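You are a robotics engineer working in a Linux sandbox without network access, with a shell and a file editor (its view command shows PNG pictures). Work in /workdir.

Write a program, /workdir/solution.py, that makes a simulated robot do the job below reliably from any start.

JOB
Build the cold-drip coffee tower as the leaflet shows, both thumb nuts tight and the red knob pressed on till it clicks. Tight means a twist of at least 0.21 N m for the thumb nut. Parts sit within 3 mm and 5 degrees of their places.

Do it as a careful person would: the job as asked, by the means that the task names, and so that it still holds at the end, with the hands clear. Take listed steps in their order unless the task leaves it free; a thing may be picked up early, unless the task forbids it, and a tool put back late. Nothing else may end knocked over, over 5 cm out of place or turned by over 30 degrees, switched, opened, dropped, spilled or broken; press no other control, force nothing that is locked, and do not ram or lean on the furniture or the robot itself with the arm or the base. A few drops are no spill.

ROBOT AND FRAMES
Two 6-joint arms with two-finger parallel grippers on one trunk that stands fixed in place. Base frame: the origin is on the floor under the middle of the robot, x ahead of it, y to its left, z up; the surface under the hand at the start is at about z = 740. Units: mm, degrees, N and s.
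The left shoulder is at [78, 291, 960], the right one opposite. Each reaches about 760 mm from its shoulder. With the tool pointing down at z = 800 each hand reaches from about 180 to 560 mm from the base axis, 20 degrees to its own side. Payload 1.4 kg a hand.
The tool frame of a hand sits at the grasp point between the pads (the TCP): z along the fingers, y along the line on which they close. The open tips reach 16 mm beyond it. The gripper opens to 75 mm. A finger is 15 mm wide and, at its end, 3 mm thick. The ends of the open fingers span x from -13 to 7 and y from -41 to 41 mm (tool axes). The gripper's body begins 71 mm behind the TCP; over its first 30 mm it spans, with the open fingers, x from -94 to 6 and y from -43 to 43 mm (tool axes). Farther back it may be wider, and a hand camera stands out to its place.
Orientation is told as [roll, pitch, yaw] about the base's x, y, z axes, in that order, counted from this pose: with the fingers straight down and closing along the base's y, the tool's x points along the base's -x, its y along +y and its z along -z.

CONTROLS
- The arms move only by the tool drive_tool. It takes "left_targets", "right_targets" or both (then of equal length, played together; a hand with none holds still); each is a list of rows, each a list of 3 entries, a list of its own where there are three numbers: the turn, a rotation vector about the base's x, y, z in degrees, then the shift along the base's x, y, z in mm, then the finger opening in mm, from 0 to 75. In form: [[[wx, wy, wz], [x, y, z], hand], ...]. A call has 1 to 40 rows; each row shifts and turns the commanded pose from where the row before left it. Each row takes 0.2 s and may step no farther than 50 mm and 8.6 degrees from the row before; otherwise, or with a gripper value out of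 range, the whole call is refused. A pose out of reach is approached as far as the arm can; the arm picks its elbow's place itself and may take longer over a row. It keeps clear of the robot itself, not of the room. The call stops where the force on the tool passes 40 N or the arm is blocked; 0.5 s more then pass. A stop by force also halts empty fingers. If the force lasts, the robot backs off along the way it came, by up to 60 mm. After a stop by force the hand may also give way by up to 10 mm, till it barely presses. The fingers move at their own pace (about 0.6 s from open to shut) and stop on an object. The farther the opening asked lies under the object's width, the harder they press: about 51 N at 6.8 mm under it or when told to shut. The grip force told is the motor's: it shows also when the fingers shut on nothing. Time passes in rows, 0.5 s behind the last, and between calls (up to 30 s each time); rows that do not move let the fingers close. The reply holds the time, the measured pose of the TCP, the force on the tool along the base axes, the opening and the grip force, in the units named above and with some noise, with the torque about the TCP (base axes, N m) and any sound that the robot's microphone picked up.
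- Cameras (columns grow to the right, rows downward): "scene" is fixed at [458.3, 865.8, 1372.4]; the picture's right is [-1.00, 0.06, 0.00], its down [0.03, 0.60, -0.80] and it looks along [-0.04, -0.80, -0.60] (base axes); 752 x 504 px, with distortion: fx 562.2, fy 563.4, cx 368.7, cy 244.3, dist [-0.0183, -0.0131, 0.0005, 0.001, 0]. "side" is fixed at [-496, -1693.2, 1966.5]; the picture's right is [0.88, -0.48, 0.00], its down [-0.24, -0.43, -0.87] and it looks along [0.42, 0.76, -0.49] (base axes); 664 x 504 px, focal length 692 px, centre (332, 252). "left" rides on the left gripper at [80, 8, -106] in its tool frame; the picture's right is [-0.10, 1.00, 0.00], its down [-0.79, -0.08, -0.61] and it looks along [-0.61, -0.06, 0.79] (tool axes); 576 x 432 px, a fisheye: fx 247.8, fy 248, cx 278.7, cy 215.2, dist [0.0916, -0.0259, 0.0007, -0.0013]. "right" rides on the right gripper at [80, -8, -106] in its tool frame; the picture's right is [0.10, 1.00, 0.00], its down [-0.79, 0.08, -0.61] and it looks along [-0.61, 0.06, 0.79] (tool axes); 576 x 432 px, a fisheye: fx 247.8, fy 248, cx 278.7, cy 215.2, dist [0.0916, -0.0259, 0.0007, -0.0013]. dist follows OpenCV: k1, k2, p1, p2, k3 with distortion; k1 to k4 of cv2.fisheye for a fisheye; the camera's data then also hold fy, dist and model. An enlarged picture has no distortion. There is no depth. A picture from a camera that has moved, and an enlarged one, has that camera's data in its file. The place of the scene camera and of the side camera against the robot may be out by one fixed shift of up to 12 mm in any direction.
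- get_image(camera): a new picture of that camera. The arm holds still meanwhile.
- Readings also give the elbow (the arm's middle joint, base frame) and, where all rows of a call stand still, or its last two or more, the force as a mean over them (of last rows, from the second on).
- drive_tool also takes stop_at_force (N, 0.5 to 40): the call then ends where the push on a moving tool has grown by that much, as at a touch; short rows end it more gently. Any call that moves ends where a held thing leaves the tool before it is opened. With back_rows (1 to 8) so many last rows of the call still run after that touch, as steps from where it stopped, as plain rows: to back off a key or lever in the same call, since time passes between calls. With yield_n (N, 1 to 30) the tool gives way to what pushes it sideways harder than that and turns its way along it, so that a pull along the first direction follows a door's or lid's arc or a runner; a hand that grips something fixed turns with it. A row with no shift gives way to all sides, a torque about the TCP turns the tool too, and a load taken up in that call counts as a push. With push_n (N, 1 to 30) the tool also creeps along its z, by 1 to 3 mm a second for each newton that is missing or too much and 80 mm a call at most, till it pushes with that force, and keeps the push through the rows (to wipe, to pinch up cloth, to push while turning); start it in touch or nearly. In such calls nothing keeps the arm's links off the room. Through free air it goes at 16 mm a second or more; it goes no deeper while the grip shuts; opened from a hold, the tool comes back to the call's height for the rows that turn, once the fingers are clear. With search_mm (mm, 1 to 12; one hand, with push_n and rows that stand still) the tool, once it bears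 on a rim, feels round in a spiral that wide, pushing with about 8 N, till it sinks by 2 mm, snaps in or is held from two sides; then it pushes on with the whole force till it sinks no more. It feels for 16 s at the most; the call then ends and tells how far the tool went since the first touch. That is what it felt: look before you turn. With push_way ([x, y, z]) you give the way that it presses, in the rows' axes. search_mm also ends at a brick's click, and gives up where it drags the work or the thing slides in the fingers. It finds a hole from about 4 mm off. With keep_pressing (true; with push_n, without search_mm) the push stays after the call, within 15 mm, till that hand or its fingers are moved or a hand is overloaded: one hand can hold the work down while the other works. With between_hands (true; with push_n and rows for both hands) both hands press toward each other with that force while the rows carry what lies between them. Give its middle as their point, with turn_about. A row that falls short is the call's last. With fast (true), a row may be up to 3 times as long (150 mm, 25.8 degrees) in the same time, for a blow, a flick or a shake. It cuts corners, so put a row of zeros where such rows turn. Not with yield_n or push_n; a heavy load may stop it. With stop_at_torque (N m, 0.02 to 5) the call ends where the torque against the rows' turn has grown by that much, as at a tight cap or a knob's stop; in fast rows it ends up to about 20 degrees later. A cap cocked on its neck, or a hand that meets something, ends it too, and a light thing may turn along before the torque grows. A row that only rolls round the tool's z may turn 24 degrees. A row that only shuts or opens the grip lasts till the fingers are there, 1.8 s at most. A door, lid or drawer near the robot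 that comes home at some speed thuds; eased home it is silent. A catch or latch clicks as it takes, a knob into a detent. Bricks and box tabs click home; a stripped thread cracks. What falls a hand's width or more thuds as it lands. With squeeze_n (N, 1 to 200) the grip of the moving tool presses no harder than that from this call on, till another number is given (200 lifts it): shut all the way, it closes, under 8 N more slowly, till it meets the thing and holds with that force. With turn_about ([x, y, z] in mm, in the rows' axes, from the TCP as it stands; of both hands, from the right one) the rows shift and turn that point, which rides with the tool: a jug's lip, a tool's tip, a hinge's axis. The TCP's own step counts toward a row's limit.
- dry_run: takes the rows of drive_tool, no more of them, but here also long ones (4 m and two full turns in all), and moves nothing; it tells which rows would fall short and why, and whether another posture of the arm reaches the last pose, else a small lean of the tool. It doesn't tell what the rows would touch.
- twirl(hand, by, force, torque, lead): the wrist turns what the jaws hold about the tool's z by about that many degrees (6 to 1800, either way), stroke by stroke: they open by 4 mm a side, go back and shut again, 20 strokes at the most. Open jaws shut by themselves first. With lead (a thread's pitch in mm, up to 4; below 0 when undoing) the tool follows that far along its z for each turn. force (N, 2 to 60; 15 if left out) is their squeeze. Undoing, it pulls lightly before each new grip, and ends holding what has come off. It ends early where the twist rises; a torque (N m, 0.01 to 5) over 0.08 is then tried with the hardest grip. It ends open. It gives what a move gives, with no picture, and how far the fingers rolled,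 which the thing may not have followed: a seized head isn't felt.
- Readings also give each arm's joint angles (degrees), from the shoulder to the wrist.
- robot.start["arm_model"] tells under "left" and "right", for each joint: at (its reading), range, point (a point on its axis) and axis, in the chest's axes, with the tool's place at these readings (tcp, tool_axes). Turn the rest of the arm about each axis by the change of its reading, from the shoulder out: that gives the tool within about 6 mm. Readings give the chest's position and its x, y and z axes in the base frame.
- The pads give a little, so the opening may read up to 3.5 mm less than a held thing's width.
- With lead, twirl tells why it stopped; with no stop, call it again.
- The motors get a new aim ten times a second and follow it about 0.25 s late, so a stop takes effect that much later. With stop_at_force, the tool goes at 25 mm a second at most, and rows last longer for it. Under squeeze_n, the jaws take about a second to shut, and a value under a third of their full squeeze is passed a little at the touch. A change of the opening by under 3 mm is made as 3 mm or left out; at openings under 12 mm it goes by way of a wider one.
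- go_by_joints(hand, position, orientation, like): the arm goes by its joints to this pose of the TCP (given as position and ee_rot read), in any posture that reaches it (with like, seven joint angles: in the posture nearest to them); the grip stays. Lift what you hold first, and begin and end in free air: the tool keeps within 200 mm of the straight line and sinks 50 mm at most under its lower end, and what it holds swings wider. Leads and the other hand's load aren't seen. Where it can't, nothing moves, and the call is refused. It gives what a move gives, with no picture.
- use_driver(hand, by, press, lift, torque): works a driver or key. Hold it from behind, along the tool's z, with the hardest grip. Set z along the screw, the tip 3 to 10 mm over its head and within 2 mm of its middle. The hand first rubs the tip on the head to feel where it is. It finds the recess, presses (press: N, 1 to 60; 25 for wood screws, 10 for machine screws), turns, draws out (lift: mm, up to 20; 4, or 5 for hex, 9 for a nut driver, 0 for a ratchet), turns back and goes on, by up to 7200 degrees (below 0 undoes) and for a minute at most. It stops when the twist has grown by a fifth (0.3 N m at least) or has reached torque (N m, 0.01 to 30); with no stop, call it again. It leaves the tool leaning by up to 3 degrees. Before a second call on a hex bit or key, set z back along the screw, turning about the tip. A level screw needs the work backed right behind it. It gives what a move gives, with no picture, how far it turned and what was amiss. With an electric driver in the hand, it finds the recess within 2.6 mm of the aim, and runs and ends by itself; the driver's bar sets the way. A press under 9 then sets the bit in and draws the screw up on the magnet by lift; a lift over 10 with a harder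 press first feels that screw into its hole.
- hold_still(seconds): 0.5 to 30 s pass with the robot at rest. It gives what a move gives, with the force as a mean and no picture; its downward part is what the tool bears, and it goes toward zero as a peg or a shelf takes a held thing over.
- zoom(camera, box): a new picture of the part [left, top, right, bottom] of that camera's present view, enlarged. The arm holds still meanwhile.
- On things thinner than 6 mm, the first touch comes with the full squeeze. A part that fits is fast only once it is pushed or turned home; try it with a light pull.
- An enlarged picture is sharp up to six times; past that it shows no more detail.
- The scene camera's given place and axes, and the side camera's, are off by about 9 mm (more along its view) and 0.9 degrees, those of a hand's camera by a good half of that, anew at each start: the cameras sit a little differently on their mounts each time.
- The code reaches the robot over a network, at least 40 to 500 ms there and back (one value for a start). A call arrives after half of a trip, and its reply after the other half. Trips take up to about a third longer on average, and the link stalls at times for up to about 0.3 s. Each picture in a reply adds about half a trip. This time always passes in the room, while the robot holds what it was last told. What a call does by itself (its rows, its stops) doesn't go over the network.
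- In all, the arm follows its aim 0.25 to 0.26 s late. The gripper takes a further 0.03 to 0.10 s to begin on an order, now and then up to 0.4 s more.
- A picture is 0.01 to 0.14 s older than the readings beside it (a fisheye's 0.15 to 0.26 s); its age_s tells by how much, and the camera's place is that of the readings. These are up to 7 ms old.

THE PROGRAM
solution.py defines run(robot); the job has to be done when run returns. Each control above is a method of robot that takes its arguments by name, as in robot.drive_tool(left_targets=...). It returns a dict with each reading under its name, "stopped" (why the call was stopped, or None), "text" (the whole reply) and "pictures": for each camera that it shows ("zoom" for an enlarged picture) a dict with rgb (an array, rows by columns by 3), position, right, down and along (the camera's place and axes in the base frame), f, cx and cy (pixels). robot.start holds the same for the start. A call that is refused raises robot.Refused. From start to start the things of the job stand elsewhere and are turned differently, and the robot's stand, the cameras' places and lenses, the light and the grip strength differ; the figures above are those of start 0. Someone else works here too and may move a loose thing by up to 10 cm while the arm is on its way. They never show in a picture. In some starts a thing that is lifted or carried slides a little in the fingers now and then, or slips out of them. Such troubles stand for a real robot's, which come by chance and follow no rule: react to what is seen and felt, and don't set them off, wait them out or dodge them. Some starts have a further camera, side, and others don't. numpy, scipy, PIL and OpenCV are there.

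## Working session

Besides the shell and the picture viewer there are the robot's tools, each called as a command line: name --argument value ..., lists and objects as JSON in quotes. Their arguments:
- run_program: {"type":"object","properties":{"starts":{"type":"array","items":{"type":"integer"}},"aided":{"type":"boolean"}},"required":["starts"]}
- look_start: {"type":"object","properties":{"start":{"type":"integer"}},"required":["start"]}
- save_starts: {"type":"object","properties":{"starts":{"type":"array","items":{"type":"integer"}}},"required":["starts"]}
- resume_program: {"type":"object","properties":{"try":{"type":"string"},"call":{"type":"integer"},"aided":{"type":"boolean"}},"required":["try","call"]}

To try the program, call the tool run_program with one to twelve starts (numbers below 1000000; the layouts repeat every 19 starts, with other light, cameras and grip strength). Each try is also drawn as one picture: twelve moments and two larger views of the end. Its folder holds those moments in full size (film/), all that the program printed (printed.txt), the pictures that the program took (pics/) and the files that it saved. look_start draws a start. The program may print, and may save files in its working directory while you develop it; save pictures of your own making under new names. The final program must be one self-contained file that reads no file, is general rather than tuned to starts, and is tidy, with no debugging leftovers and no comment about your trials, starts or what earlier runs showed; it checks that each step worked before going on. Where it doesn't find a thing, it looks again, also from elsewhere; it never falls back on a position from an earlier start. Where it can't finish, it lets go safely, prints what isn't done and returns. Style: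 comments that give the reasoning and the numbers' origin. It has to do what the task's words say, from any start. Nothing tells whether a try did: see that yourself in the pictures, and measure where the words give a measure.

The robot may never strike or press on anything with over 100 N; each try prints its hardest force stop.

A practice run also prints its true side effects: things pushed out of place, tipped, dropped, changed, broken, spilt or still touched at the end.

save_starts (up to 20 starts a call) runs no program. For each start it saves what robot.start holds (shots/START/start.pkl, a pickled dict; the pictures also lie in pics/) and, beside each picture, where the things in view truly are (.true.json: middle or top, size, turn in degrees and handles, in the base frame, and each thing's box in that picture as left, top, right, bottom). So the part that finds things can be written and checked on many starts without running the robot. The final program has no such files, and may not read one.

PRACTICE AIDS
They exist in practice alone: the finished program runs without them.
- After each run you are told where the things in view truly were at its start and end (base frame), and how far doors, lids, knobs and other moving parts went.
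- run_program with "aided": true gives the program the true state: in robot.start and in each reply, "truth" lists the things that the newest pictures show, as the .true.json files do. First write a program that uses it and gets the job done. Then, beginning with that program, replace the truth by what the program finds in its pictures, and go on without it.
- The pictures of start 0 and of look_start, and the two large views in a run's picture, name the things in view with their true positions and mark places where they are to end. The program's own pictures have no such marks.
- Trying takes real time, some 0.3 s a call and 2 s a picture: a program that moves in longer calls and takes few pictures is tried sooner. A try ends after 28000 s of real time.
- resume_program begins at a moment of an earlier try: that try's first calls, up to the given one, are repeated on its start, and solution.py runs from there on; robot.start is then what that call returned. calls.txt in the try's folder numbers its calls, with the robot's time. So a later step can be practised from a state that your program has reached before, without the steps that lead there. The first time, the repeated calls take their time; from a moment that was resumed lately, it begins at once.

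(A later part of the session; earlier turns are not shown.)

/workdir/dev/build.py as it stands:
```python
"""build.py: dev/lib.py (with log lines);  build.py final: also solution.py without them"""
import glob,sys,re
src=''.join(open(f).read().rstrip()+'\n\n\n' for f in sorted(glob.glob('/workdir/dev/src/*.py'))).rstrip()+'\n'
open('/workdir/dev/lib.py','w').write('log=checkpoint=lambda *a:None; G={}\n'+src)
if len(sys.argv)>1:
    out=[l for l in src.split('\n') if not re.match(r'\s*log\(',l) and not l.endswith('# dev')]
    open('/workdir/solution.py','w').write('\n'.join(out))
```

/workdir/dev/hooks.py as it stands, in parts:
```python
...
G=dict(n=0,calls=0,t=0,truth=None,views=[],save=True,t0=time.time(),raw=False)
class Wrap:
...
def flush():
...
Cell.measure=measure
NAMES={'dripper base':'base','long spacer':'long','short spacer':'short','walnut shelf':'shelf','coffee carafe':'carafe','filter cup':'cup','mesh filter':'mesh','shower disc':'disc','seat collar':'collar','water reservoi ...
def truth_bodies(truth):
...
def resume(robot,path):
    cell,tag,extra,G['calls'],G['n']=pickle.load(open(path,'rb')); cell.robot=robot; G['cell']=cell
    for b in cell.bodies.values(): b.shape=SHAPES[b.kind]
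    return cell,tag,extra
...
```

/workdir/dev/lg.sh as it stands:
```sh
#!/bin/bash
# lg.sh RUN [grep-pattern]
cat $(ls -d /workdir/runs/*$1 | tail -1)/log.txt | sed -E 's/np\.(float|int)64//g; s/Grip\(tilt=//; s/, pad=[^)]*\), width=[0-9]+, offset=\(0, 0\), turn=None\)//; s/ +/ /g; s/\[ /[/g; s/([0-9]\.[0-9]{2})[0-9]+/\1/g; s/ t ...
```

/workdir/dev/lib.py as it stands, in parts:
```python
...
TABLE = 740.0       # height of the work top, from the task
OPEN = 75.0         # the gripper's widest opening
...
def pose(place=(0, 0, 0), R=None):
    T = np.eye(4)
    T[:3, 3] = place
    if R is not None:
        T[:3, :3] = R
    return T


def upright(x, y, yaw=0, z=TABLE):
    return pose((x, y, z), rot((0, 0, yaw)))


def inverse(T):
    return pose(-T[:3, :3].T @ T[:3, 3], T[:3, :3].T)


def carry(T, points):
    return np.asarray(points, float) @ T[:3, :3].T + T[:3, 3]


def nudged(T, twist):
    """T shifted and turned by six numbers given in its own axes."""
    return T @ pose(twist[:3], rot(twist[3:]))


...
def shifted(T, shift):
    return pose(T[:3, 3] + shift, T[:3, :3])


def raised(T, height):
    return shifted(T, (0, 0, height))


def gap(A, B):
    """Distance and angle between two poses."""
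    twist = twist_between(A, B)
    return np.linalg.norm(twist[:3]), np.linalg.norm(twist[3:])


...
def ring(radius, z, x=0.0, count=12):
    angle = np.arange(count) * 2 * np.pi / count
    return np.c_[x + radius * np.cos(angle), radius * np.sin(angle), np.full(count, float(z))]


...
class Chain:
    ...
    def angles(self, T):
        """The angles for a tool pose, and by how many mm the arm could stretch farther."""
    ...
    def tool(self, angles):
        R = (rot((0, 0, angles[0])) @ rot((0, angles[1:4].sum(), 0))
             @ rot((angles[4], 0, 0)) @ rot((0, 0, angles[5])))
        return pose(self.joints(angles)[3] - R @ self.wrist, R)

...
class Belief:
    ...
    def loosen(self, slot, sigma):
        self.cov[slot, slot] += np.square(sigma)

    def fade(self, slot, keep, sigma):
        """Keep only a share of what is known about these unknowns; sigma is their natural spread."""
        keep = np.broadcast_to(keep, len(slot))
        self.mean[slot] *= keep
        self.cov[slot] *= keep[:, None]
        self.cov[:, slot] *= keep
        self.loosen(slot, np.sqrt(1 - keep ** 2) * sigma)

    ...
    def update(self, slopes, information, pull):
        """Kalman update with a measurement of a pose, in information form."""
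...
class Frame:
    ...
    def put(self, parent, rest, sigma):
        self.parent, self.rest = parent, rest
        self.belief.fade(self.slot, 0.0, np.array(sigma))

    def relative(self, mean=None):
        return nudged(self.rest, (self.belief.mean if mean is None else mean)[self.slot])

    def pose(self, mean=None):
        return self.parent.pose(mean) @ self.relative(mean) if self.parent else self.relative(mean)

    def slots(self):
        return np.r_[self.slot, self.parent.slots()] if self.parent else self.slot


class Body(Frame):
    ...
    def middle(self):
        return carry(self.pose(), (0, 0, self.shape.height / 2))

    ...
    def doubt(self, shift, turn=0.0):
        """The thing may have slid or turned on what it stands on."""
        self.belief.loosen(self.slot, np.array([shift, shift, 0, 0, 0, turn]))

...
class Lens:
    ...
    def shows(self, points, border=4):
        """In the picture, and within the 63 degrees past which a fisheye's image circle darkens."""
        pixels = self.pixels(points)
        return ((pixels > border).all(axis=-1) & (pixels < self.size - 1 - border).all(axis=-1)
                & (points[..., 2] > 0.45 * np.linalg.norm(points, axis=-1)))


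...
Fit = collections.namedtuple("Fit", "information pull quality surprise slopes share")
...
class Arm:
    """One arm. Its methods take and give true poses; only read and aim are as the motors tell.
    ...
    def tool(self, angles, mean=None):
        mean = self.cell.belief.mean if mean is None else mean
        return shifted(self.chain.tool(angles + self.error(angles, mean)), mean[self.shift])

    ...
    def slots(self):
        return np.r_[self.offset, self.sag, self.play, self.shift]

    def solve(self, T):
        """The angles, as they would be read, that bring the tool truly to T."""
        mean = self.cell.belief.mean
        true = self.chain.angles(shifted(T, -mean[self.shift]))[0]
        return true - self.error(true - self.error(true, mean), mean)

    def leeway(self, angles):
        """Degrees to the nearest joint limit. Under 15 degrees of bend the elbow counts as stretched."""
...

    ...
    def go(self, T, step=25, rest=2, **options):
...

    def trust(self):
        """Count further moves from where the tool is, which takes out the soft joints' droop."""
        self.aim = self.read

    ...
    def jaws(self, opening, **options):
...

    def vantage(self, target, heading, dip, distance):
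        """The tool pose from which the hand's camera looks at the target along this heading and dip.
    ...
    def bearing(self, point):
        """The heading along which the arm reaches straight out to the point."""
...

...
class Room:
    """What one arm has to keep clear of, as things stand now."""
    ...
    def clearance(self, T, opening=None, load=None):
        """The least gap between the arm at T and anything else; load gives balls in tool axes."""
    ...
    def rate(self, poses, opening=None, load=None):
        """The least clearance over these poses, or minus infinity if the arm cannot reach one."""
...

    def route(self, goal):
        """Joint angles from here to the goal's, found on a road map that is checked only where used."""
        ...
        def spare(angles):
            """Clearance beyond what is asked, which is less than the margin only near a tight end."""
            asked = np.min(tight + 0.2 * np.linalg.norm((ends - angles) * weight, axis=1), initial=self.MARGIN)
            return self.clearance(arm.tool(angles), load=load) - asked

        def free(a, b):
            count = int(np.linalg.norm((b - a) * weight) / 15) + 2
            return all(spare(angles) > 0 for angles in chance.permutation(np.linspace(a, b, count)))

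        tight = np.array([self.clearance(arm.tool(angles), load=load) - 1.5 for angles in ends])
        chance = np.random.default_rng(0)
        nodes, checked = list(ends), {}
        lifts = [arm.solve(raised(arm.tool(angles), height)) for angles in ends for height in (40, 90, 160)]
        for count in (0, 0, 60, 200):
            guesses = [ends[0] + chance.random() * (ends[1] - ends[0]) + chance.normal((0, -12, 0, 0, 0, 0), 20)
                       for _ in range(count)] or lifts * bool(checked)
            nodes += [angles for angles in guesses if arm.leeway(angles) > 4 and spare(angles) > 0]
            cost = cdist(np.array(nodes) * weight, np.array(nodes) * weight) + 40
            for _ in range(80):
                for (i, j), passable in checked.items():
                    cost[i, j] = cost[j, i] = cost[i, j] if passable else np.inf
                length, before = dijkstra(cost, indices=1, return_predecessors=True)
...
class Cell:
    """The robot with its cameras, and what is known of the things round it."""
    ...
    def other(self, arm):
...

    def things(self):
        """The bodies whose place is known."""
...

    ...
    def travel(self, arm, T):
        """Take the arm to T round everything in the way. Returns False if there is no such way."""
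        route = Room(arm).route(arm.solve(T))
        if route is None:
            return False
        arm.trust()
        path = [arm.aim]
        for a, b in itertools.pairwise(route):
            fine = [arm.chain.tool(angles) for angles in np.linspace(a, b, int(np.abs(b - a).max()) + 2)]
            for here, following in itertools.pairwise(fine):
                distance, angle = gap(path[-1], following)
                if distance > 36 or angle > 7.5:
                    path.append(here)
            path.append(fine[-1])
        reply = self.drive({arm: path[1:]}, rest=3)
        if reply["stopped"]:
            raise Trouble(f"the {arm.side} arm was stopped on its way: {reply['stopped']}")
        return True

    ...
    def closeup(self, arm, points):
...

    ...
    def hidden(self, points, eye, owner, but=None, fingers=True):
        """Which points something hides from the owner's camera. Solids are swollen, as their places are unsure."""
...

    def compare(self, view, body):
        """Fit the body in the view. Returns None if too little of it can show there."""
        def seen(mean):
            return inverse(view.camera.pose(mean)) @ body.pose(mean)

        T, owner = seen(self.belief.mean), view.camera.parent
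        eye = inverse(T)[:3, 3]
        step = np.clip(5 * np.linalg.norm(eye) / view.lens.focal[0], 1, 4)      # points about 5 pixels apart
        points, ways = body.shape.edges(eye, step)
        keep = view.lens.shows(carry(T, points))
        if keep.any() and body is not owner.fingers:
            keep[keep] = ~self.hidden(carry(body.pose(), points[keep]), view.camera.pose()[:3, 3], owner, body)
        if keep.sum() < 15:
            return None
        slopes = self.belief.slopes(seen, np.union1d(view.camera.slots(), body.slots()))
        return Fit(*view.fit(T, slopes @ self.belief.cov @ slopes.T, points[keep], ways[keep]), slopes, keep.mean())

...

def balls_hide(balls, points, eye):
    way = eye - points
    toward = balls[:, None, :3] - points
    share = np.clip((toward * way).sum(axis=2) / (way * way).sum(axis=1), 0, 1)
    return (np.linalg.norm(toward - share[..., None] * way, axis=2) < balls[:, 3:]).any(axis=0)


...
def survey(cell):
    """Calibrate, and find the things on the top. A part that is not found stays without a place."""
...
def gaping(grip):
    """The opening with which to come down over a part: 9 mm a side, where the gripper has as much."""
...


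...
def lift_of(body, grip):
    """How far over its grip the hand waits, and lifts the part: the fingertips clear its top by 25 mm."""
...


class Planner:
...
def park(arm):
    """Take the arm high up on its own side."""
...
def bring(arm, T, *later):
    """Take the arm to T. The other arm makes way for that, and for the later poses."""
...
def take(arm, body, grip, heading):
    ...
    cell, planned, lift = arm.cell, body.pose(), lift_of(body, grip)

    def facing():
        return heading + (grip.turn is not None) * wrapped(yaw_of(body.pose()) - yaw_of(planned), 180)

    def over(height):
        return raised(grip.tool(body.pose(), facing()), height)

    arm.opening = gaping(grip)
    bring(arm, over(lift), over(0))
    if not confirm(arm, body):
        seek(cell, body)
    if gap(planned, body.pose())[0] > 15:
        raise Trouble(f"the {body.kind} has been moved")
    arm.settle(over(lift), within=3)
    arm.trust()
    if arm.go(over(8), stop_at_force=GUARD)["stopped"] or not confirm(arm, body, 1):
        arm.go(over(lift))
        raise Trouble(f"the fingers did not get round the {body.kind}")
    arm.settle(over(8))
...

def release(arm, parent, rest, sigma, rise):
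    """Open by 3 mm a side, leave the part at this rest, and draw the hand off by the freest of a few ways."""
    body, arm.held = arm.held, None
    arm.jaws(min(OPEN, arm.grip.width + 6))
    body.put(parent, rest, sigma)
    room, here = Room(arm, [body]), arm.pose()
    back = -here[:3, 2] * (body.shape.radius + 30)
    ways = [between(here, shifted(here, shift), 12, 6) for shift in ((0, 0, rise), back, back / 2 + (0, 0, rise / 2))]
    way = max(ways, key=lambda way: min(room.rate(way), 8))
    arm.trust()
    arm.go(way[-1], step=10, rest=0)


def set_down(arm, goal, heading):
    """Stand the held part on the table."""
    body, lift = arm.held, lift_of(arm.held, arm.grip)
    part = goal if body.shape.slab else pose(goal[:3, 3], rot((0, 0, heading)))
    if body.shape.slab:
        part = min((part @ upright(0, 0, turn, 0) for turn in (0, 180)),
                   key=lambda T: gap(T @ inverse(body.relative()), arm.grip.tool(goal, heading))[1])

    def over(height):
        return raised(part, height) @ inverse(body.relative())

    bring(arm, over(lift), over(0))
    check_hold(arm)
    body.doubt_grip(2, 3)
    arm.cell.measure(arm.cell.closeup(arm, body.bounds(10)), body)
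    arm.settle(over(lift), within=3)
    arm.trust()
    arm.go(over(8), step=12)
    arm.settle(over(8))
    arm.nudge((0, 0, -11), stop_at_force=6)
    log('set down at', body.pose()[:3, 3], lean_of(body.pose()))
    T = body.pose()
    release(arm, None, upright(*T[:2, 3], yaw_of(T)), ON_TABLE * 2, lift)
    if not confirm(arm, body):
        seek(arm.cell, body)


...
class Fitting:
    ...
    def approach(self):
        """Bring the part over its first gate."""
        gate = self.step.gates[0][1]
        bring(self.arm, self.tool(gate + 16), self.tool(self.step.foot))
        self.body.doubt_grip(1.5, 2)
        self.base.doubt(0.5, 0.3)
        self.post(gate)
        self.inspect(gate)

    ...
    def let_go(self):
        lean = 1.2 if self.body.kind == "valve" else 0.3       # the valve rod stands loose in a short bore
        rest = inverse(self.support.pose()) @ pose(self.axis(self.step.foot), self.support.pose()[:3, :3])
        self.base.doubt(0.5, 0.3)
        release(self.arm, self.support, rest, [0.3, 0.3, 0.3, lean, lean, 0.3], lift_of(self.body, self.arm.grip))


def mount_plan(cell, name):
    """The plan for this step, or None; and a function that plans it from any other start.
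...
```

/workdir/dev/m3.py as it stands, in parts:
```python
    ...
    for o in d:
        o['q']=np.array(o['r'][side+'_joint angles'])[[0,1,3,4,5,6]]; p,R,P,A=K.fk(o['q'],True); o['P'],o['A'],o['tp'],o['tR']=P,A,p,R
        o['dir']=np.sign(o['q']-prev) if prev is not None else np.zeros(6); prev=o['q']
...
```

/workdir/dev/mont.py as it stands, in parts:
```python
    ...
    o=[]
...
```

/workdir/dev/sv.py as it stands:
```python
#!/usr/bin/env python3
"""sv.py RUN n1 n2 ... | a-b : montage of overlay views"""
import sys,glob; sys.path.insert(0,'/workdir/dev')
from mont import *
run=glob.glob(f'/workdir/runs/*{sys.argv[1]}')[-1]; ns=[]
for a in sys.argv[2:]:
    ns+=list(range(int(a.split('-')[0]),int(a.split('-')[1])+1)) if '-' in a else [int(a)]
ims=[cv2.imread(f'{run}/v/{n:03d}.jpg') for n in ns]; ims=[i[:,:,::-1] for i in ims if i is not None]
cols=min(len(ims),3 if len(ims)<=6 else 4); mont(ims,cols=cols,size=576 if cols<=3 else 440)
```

```bash
cd /workdir; dev/lg.sh 016_start3 | grep -A22 "CP carafe" | head -40; python3 dev/sv.py 016_start3 67-70 73 74; cat > dev/c0.py <<'E'
import sys,glob; sys.path.insert(0,'/workdir/dev')
from hooks import *
G['save']=False
def cp(run,n=None):
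    fs=sorted(glob.glob(glob.glob(f'/workdir/runs/*{run}')[-1]+'/cp/*.pkl'))
    f=fs[-1] if n is None else [x for x in fs if int(x[-8:-4])<=n][-1]
    return resume(None,f)
def detail(room,T,opening=None):
    arm=room.arm; out={}
    for b in arm.cell.things():
        r=Room(arm,[x for x in arm.cell.things() if x is not b],alone=True); r.hulls=[]; c=r.clearance(T,opening)
        if c<30: out[b.name]=round(float(c),1)
    r=Room(arm,arm.cell.things()); r.hulls=[]; out['other']=round(float(r.clearance(T,opening)),1)
    for i,h in enumerate(arm.cell.fixtures):
        r=Room(arm,arm.cell.things(),alone=True); r.hulls=[h]; c=r.clearance(T,opening)
        if c<30: out[f'fix{i}']=round(float(c),1)
    return out
E
cat > /tmp/a.py <<'E'
import sys; sys.path.insert(0,'/workdir/dev')
from c0 import *
for run,name in (('016_start0','long 2'),('016_start10','carafe'),('016_start3','shelf 1')):
    cell,tag,_=cp(run); plan,_=mount_plan(cell,name); arm=plan.arm; b=cell.bodies[name]
    T=raised(plan.grip.tool(b.pose(),plan.take),lift_of(b,plan.grip)); room=Room(arm)
    print(run,arm.opening,arm.width,arm.angles,arm.pose()[:3,3],detail(room,arm.pose()),detail(room,arm.pose(),arm.width)); print('  goal',arm.solve(T),detail(room,T))
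E
python3 /tmp/a.py
```

```text
[139 r265] CP carafe
[139 r266] relocate carafe [668.96 -23.76] [420. 0.] 0.0 23.93 left (55, tip=55, (-30), (-45))
[142 r273] v 61 L carafe ok q0.61 s1.5 n562 d[0.1 -0.3 3.1] [-0.3 -0.5 -0. ]
[146 r276] v 62 L carafe ok q0.78 s0.6 n513 d[0.5 -0.5 0.5] [-0.1 -0. 0.2]
[147 r276] take miss [-0.14 -1.06 -8.47]
[148 r277] take miss [0.74 0.92 0.36]
[149 r278] take miss [-1.11 0.91 -1.01]
[151 r279] closed 54.1 [-2.67 -0.16 -1.06 0.08 -0.32 -0.15]
[154 r284] v 63 L carafe BAD q0.58 s1.3 n491 d[-2.6 -0. -2.1] [-0.2 0.9 0. ]
[158 r289] set down at [425.05 -3.02 742.09] 0.57
[161 r293] v 64 L carafe ok q0.64 s1.4 n604 d[-3.6 -1.6 0.1] [-0.2 0.2 -0. ]
[161 r293] plan carafe 14.0 left (25, tip=60, (-45), (0))
[163 r295] v 65 L carafe ok q0.77 s1.3 n490 d[0.7 -0.6 0.3] [-0.1 -0.4 -0.1]
[165 r297] v 66 L carafe ok q0.75 s0.7 n514 d[1.1 -0.1 0.2] [-0. -0.2 -0. ]
[166 r298] take miss [0.81 -0.61 -7.21]
[167 r299] take miss [-2.05 1.05 -0.45]
[168 r300] take miss [0.94 -1.4 1.85]
[170 r302] closed 54.4 [-1.44 0.35 -0.96 -0.13 -0.75 -0.03]
[172 r308] observer True
[173 r309] v 67 R base BAD q0.66 s3.9 n268 d[-3.7 -0.7 -0.8] [0.1 0.3 -0.8]
[173 r309] v 67 R long 2 ok q0.79 s3.7 n123 d[1.2 3.8 -0.4] [0. 0.1 0.8]
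[173 r309] v 67 R long 1 BAD q0.35 s2.1 n25 d[0.7 -1. 0.1] [0.1 0.4 0.3]
[173 r309] v 67 R carafe ok q0.78 s1.2 n310 d[1.4 -0.6 -1.9] [0.1 -0.1 -0. ]
016_start0 36 33.7 [-45.63 -20.88 127.65  27.24   0.16  -2.94] [276.86  85.84 937.38] {'base': 12.1, 'other': 38.9} {'base': 12.1, 'other': 38.9}
  goal [  1.87  24.93 111.91 -24.95   3.23  -1.35] {'long 2': 19.3, 'long 1': 19.3, 'other': 60.0}
016_start10 74 24.2 [-54.7   12.54 128.97 -26.07   3.05   1.97] [295.77 -64.37 894.46] {'base': 22.6, 'long 2': 22.0, 'long 1': 26.8, 'other': 60.0, 'fix0': 14.1} {'base': 7.2, 'long 2': 22.0, 'long 1': 21.4, 'other': 60.0, 'fix0': 14.1}
  goal [-28.13  60.23  30.26  68.02  -0.42   1.63] {'carafe': 19.4, 'other': 60.0}
016_start3 74 62.2 [-59.14  20.17  93.11  51.92 -20.9  -55.57] [283.04  -1.75 865.26] {'base': -6.4, 'long 2': 12.3, 'long 1': 11.7, 'carafe': 13.0, 'other': 60.0} {'base': -0.9, 'long 2': 18.1, 'long 1': 17.5, 'carafe': 13.0, 'other': 60.0}
  goal [-18.53  12.87 122.97  29.05  21.55  57.17] {'shelf 1': 21.6, 'other': 37.5}
```

View /workdir/pics/m.png

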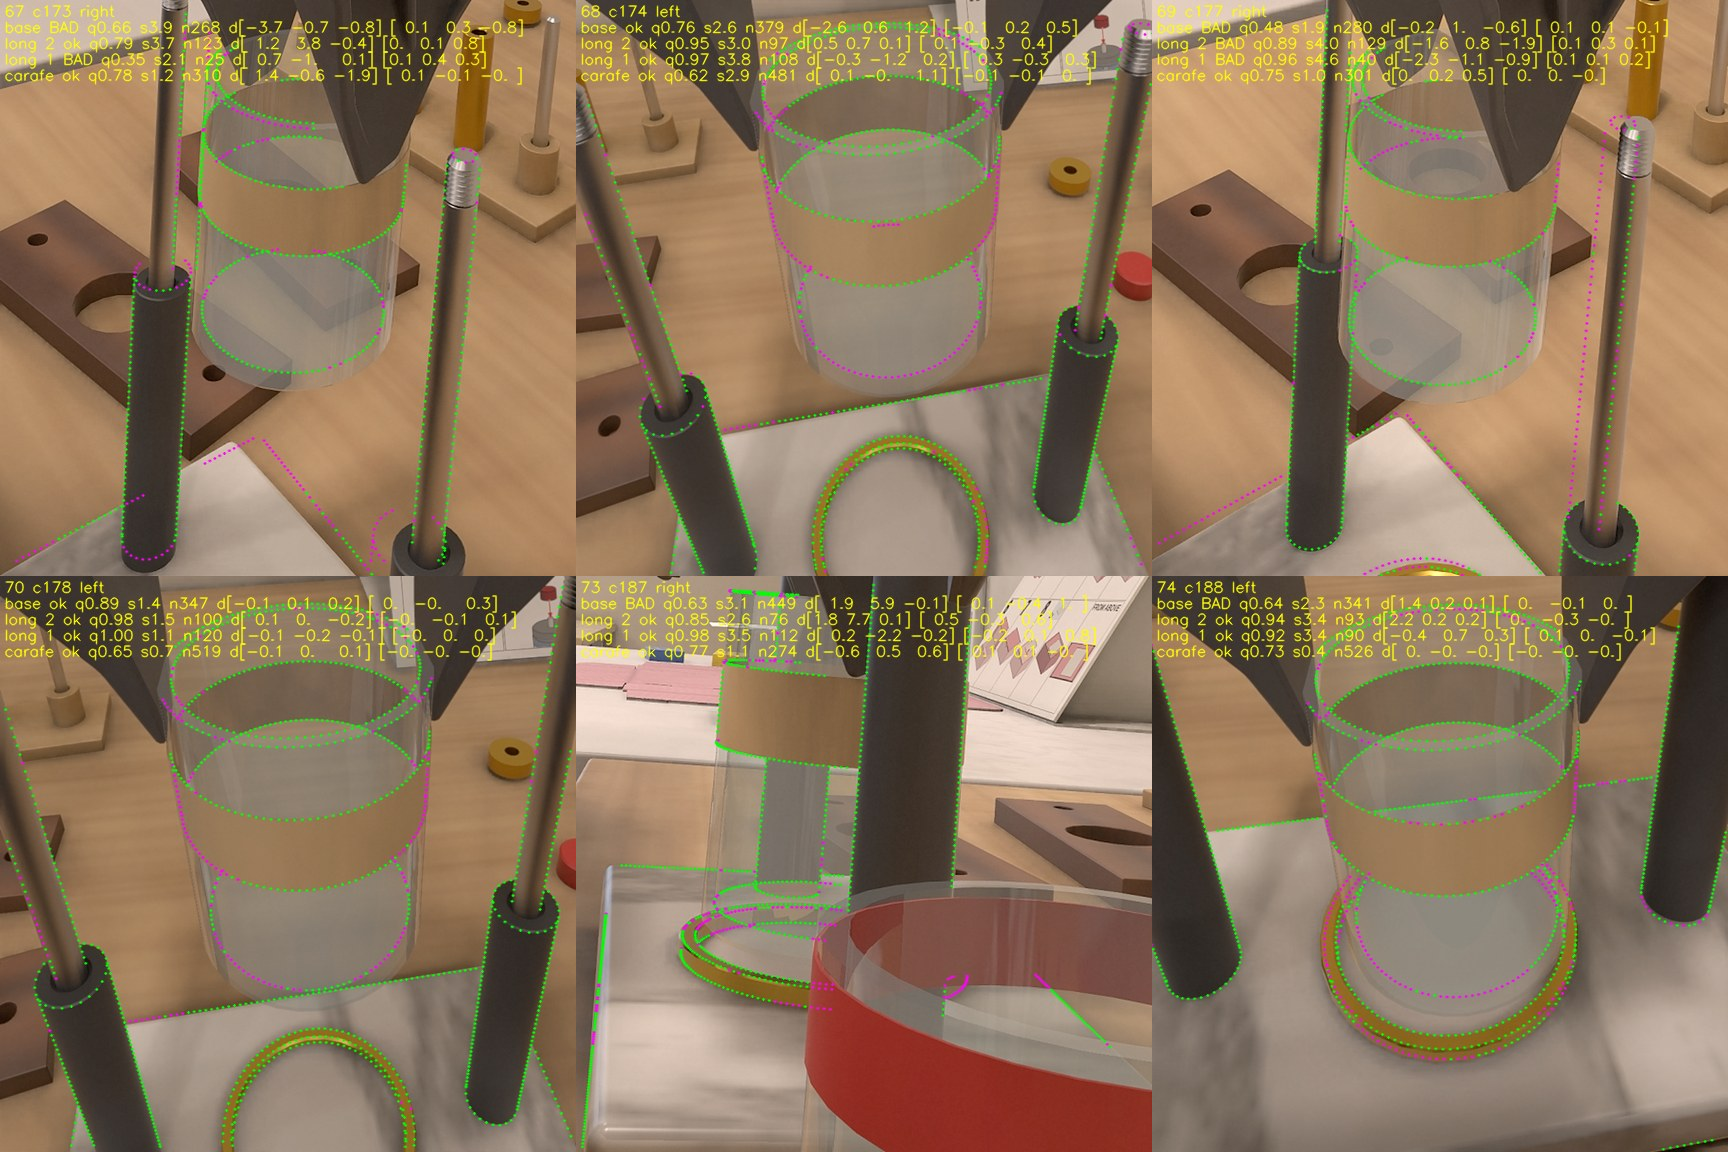

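```bash
cd /workdir; cat > /tmp/a.py <<'E'
import sys; sys.path.insert(0,'/workdir/dev')
from c0 import *
cell,tag,_=cp('016_start0'); name='long 2'; plan,_=mount_plan(cell,name); arm=plan.arm; b=cell.bodies[name]
T=raised(plan.grip.tool(b.pose(),plan.take),lift_of(b,plan.grip)); room=Room(arm); print(arm.chain.low,arm.chain.high,T[:3,3])
for E in (arm.pose(),T):
  for h in (10,20,40,60,90,160):
    X=raised(E,h); a=arm.solve(X); print(h,round(arm.leeway(a),1),round(room.clearance(X),1),detail(room,X))
for s in np.linspace(0,1,12):
    X=arm.tool(arm.angles+s*(arm.solve(T)-arm.angles)); print(X[:3,3],round(room.clearance(X),1),detail(room,X))
E
python3 /tmp/a.py
```

```text
[-173.    -88.02  -11.75  -74.23  -88.   -118.  ] [148.   117.98 161.25 101.77  88.   118.  ] [566.48 327.37 886.56]
10 35.5 12.1 {'base': 12.1, 'other': 34.6}
20 37.5 12.2 {'base': 12.2, 'other': 41.8}
40 41.6 14.4 {'base': 14.4, 'other': 56.2}
60 45.9 28.2 {'base': 28.2, 'other': 60.0}
90 52.9 49.0 {'other': 60.0}
160 37.8 60.0 {'other': 60.0}
10 49.9 20.8 {'long 2': 28.6, 'long 1': 20.8, 'other': 60.0}
20 50.6 30.1 {'other': 60.0}
40 52.1 48.7 {'other': 60.0}
60 54.0 60.0 {'other': 60.0}
90 57.5 60.0 {'other': 60.0}
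160 68.5 60.0 {'other': 60.0}
[276.86  85.84 937.38] 12.1 {'base': 12.1, 'other': 38.9}
[308.65  89.04 937.24] 4.9 {'base': 4.9, 'other': 60.0}
[340.88  96.09 936.19] 19.9 {'base': 19.9, 'other': 60.0}
[373.06 107.1  934.21] 33.8 {'other': 60.0}
[404.66 122.11 931.32] 46.5 {'other': 60.0}
[435.14 141.08 927.51] 58.1 {'other': 60.0}
[463.99 163.92 922.79] 60.0 {'other': 60.0}
[490.68 190.44 917.19] 60.0 {'other': 60.0}
[514.71 220.4  910.73] 59.0 {'other': 60.0}
[535.63 253.47 903.45] 44.9 {'other': 60.0}
[553.01 289.27 895.38] 22.2 {'long 2': 22.2, 'long 1': 29.4, 'other': 60.0}
[566.48 327.37 886.56] 19.3 {'long 2': 19.3, 'long 1': 19.3, 'other': 60.0}
```

```bash
cd /workdir; cat > dev/ed.py <<'E'
def sub(f,a,b):
    import glob
    p=glob.glob(f'/workdir/dev/src/{f}*')[0]; s=open(p).read(); assert s.count(a)==1,(f,s.count(a),a); open(p,'w').write(s.replace(a,b))
def cut(f,a,b,new):
    """replace from marker a up to (not including) marker b (None = end of file)"""
    import glob
    p=glob.glob(f'/workdir/dev/src/{f}*')[0]; s=open(p).read(); assert s.count(a)==1,(f,s.count(a),a); i=s.index(a); j=len(s) if b is None else s.index(b,i+1)
    open(p,'w').write(s[:i]+new+s[j:])
E
python3 - <<'E'
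import sys; sys.path.insert(0,'dev')
from ed import *
cut('60','    def compare(self, view, body):','def balls_hide','''    def compare(self, view, body, riders=()):
        """Fit the body in the view, as one piece with its riders. Returns None if too little can show there."""
        def seen(mean):
            return inverse(view.camera.pose(mean)) @ body.pose(mean)

        T, owner, eye = seen(self.belief.mean), view.camera.parent, view.camera.pose()[:3, 3]
        step = np.clip(5 * np.linalg.norm(T[:3, 3]) / view.lens.focal[0], 1, 4)     # points about 5 pixels apart
        edges = []
        for part in (body, *riders):
            points, ways = part.shape.edges(carry(inverse(part.pose()), eye), step)
            rest = inverse(body.pose()) @ part.pose()
            keep = view.lens.shows(carry(T @ rest, points))
            if keep.any() and part is not owner.fingers:
                keep[keep] = ~self.hidden(carry(part.pose(), points[keep]), eye, owner, part)
            edges.append((carry(rest, points), ways @ rest[:3, :3].T, keep))
        points, ways, keep = map(np.concatenate, zip(*edges))
        if keep.sum() < 15:
            return None
        slopes = self.belief.slopes(seen, np.union1d(view.camera.slots(), body.slots()))
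        return Fit(*view.fit(T, slopes @ self.belief.cov @ slopes.T, points[keep], ways[keep]), slopes, keep.mean())

    def measure(self, view, body, least=0.6, most=5.0, riders=()):
        """Let the belief take the body's fit in the view, if that is good and credible."""
        fit = self.compare(view, body, riders) if view else None
        if fit is None or fit.quality < least or fit.surprise > most:
            return False
        self.belief.update(fit.slopes, fit.information, fit.pull)
        return True


''')
sub('60','''            asked = np.min(tight + 0.2 * np.linalg.norm((ends - angles) * weight, axis=1), initial=self.MARGIN)
''','''            away = np.maximum(np.linalg.norm((ends - angles) * weight, axis=1) - 100, 0)
            asked = np.min(tight + 0.2 * away, initial=self.MARGIN)
''')
sub('60','''        lifts = [arm.solve(raised(arm.tool(angles), height)) for angles in ends for height in (40, 90, 160)]
''','''        lifts = [arm.solve(shifted(T, way * length)) for T in map(arm.tool, ends)
                 for way in (np.array([0, 0, 1]), -T[:3, 2]) for length in (40, 90, 160)]
''')
sub('60','''                distance, angle = gap(path[-1], following)
                if distance > 36 or angle > 7.5:
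''','''                # Rows are short near both ends, where things are close and the tool must not swing out.
                pace = np.clip(min(gap(end, following)[0] for end in (path[0], last)) / 100, 0.35, 1)
                if (np.array(gap(path[-1], following)) > (36 * pace, 7.5)).any():
''')
sub('60','''        path = [arm.aim]
''','''        path, last = [arm.aim], arm.chain.tool(route[-1])
''')
sub('75','''    arm.opening = gaping(grip)
    bring(arm, over(lift), over(0))
''','''    bring(arm, over(lift), over(0))
    arm.jaws(gaping(grip))
''')
cut('75','def release(','def set_down','''def release(arm, parent, rest, sigma, rise):
    """Open by a little, leave the part at this rest, and lift the hand off the way it came down."""
    body, arm.held = arm.held, None
    arm.jaws(min(OPEN, arm.grip.width + (4 if body.kind == "carafe" else 7)))      # the rods leave little room
    body.put(parent, rest, sigma)
    arm.trust()
    arm.go(raised(arm.pose(), rise), step=10, rest=0)


''')
sub('80','''[0.3, 0.3, 0.3, lean, lean, 0.3], lift_of(self.body, self.arm.grip))''','''[0.3, 0.3, 0.3, lean, lean, 0.3], rise)''')
sub('80','''        self.base.doubt(0.5, 0.3)
        release(''','''        rise = max(self.step.gates[0][1] + 12 - self.step.foot, lift_of(self.body, self.arm.grip))
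        self.base.doubt(0.5, 0.3)
        release(''')
E
python3 dev/build.py; cp solution.py dev/sol_steps.py
cat > solution.py <<'E'
import sys; sys.path.insert(0,'/workdir/dev')
from hooks import *
def run(robot):
    robot=Wrap(robot); G['verbose']=0
    cell=Cell(robot); G['cell']=cell
    survey(cell); G['verbose']=1
    # true places as a rigid scene
    T0=cell.bodies['base'].pose(); tr=robot.start['truth']; scene=[]
    for b in cell.things():
        c=[t for t in tr if NAMES.get(t['name'])==b.kind]
        if c:
            t=min(c,key=lambda t:np.linalg.norm(b.middle()-t['centre']))
            if np.linalg.norm(b.middle()-t['centre'])<35:
                z=TABLE+(10 if b.kind in('long','short','valve') else 0); b.put(None,upright(*t['centre'][:2],t['yaw'],z),[.01]*6)
                if b.kind not in('base','valve','carafe','cup','reservoir'): scene.append(b)
    base=cell.bodies['base']; rng=np.random.default_rng(1); data=[]
    Arm.PLAY=np.array([.7,.7,.7,1,1,1])
    for arm in cell.arms:
        park(cell.other(arm)); cell.belief.loosen(arm.shift,[8,8,2]); cell.belief.loosen(arm.offset,[1]*6); n=0
        for k in range(3000):
            b=rng.choice(scene+[base]*8); target=b.middle()+rng.normal(0,15,3)
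            if target[1]*arm.sign<-150: continue
            T=arm.vantage(target,arm.bearing(target)+rng.uniform(-70,70),rng.uniform(5,72),rng.uniform(170,330))
            if Room(arm).rate([T])<25 or not cell.travel(arm,T): continue
            cell.belief.fade(arm.play,0.,Arm.PLAY)
            view=cell.closeup(arm,target+np.vstack([ring(110,z) for z in(-60,60)]))
            if view is None: continue
            if cell.measure(view,base,0.6,6,scene):
                fit=cell.compare(view,base,scene)
                tw=np.linalg.solve(fit.information+1e-4*np.eye(6),fit.pull)
                data.append(dict(side=arm.side,angles=arm.angles.copy(),seen=nudged(inverse(arm.camera.pose())@base.pose(),tw),info=fit.information,q=fit.quality,elbow=None,last=G['last'].get(arm.side+'_joint angles')))
            n+=1
            if n==45: break
    flush(); pickle.dump(dict(data=data,base=base.pose(),arms={a.side:(a.chain,a.camera.relative(),a.camera.rest) for a in cell.arms}),open('cal.pkl','wb'))
E
timeout 280 python3 dev/mock.py 0 | tail -5
```

```text
Traceback (most recent call last):
  File "/workdir/dev/mock.py", line 46, in <module>
    runpy.run_path('/workdir/solution.py')['run'](Mock(int(sys.argv[1])))
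    ~~~~~~~~~~~~~~~~~~~~~~~~~~~~~~~~~~~~~~~~~~~~~^^^^^^^^^^^^^^^^^^^^^^^^
  File "/workdir/solution.py", line 29, in run
    fit=cell.compare(view,base,scene)
  File "/workdir/dev/lib.py", line 1187, in compare
    T, owner, eye = seen(self.belief.mean), view.camera.parent, view.camera.pose()[:3, 3]
                    ~~~~^^^^^^^^^^^^^^^^^^
  File "/workdir/dev/lib.py", line 1185, in seen
    return inverse(view.camera.pose(mean)) @ body.pose(mean)
                   ^^^^^^^^^^^
AttributeError: 'View' object has no attribute 'camera'
```

run_program --starts '[0,3,10]' --aided true

```text
start 0: the program ran to its end; ended at 514 s after 222 calls; force stops 0; side effects: none; picture: runs/017_start0/film.png
truly, at the start (base frame, mm): dripper base middle [381.0, 41.0, 852.0], turned -92.0 degrees; long spacer middle [570.0, 311.0, 800.0], turned -67.0 degrees; short spacer middle [609.0, 219.0, 785.0], turned -67.0 degrees; walnut shelf middle [433.0, 332.0, 746.0], turned -93.0 degrees; long spacer middle [589.0, 265.0, 800.0], turned -67.0 degrees; short spacer middle [628.0, 173.0, 785.0], turned -67.0 degrees; walnut shelf middle [212.0, 304.0, 746.0], turned 80.0 degrees; coffee carafe middle [263.0, 16.0, 777.0], turned 3.0 degrees; filter cup middle [350.0, -361.0, 773.0], turned -100.0 degrees; mesh filter middle [255.0, -249.0, 754.0], turned -115.0 degrees; shower disc middle [488.0, -273.0, 748.0], turned -101.0 degrees; seat collar middle [476.0, -358.0, 748.0], turned -3.0 degrees; water reservoir middle [442.0, -139.0, 779.0], turned -32.0 degrees; valve rod middle [648.0, 127.0, 799.0], turned -67.0 degrees; reservoir lid middle [339.0, -104.0, 748.0], turned 123.0 degrees; thumb nut middle [660.0, 437.0, 747.0], turned 158.0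 degrees
truly, at the end (base frame, mm): dripper base middle [381.0, 41.0, 852.0], turned -92.0 degrees; long spacer middle [570.0, 311.0, 800.0], turned -67.0 degrees; short spacer middle [609.0, 219.0, 785.0], turned -67.0 degrees; walnut shelf middle [433.0, 332.0, 746.0], turned -93.0 degrees; long spacer middle [589.0, 265.0, 800.0], turned -67.0 degrees; short spacer middle [628.0, 173.0, 785.0], turned -67.0 degrees; walnut shelf middle [212.0, 304.0, 746.0], turned 80.0 degrees; coffee carafe middle [263.0, 16.0, 777.0], turned 3.0 degrees; filter cup middle [350.0, -361.0, 773.0], turned -100.0 degrees; mesh filter middle [255.0, -249.0, 754.0], turned -115.0 degrees; shower disc middle [488.0, -273.0, 748.0], turned -101.0 degrees; seat collar middle [476.0, -358.0, 748.0], turned -3.0 degrees; water reservoir middle [489.0, -198.0, 779.0], turned -32.0 degrees; valve rod middle [648.0, 127.0, 799.0], turned -67.0 degrees; reservoir lid middle [339.0, -104.0, 748.0], turned 123.0 degrees; thumb nut middle [660.0, 437.0, 747.0], turned 158.0 degrees

start 3: the program ran to its end; ended at 504 s after 223 calls; force stops 0; side effects: none; picture: runs/017_start3/film.png
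truly, at the start (base frame, mm): dripper base middle [457.0, -13.0, 852.0], turned -141.0 degrees; long spacer middle [539.0, 344.0, 800.0], turned -85.0 degrees; short spacer middle [548.0, 244.0, 785.0], turned -85.0 degrees; walnut shelf middle [429.0, 205.0, 746.0], turned -89.0 degrees; long spacer middle [543.0, 294.0, 800.0], turned -85.0 degrees; short spacer middle [553.0, 194.0, 785.0], turned -85.0 degrees; walnut shelf middle [329.0, 180.0, 746.0], turned -78.0 degrees; coffee carafe middle [661.0, -37.0, 777.0], turned 98.0 degrees; filter cup middle [286.0, -162.0, 773.0], turned 16.0 degrees; mesh filter middle [410.0, -328.0, 754.0], turned 124.0 degrees; shower disc middle [446.0, -227.0, 748.0], turned -89.0 degrees; seat collar middle [497.0, -477.0, 748.0], turned 137.0 degrees; water reservoir middle [505.0, -371.0, 779.0], turned -70.0 degrees; valve rod middle [557.0, 144.0, 799.0], turned -85.0 degrees; reservoir lid middle [336.0, -427.0, 748.0], turned -134.0 degrees; thumb nut middle [283.0, 19.0, 747.0], turned -13.0 degrees
truly, at the end (base frame, mm): dripper base middle [457.0, -13.0, 852.0], turned -141.0 degrees; long spacer middle [539.0, 344.0, 800.0], turned -85.0 degrees; short spacer middle [548.0, 244.0, 785.0], turned -85.0 degrees; walnut shelf middle [429.0, 205.0, 746.0], turned -89.0 degrees; long spacer middle [543.0, 294.0, 800.0], turned -85.0 degrees; short spacer middle [553.0, 194.0, 785.0], turned -85.0 degrees; walnut shelf middle [329.0, 180.0, 746.0], turned -78.0 degrees; coffee carafe middle [661.0, -37.0, 777.0], turned 98.0 degrees; filter cup middle [286.0, -162.0, 773.0], turned 16.0 degrees; mesh filter middle [410.0, -328.0, 754.0], turned 124.0 degrees; shower disc middle [446.0, -227.0, 748.0], turned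 -89.0 degrees; seat collar middle [497.0, -477.0, 748.0], turned 137.0 degrees; water reservoir middle [505.0, -371.0, 779.0], turned -70.0 degrees; valve rod middle [557.0, 144.0, 799.0], turned -85.0 degrees; reservoir lid middle [336.0, -427.0, 748.0], turned -134.0 degrees; thumb nut middle [283.0, 19.0, 747.0], turned -13.0 degrees

start 10: the program ran to its end; ended at 498 s after 222 calls; force stops 0; side effects: none; picture: runs/017_start10/film.png
truly, at the start (base frame, mm): dripper base middle [370.0, 101.0, 852.0], turned -78.0 degrees; long spacer middle [540.0, 449.0, 800.0], turned -90.0 degrees; short spacer middle [540.0, 349.0, 785.0], turned -90.0 degrees; walnut shelf middle [450.0, 339.0, 746.0], turned -84.0 degrees; long spacer middle [540.0, 399.0, 800.0], turned -90.0 degrees; short spacer middle [541.0, 299.0, 785.0], turned -90.0 degrees; walnut shelf middle [335.0, 333.0, 746.0], turned -115.0 degrees; coffee carafe middle [549.0, 39.0, 777.0], turned -107.0 degrees; filter cup middle [530.0, 177.0, 773.0], turned 0.0 degrees; mesh filter middle [367.0, -320.0, 754.0], turned 64.0 degrees; shower disc middle [324.0, -67.0, 748.0], turned -115.0 degrees; seat collar middle [475.0, -82.0, 748.0], turned -43.0 degrees; water reservoir middle [508.0, -237.0, 779.0], turned -83.0 degrees; valve rod middle [541.0, 249.0, 799.0], turned -90.0 degrees; reservoir lid middle [365.0, -213.0, 748.0], turned 52.0 degrees; thumb nut middle [467.0, 516.0, 747.0], turned -89.0 degrees
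truly, at the end (base frame, mm): dripper base middle [370.0, 101.0, 852.0], turned -78.0 degrees; long spacer middle [540.0, 449.0, 800.0], turned -90.0 degrees; short spacer middle [540.0, 349.0, 785.0], turned -90.0 degrees; walnut shelf middle [450.0, 339.0, 746.0], turned -84.0 degrees; long spacer middle [540.0, 399.0, 800.0], turned -90.0 degrees; short spacer middle [541.0, 299.0, 785.0], turned -90.0 degrees; walnut shelf middle [335.0, 333.0, 746.0], turned -115.0 degrees; coffee carafe middle [549.0, 39.0, 777.0], turned -107.0 degrees; filter cup middle [530.0, 177.0, 773.0], turned 0.0 degrees; mesh filter middle [367.0, -320.0, 754.0], turned 64.0 degrees; shower disc middle [324.0, -67.0, 748.0], turned -115.0 degrees; seat collar middle [475.0, -82.0, 748.0], turned -43.0 degrees; water reservoir middle [508.0, -237.0, 779.0], turned -83.0 degrees; valve rod middle [541.0, 249.0, 799.0], turned -90.0 degrees; reservoir lid middle [365.0, -213.0, 748.0], turned 52.0 degrees; thumb nut middle [467.0, 516.0, 747.0], turned -89.0 degrees
```

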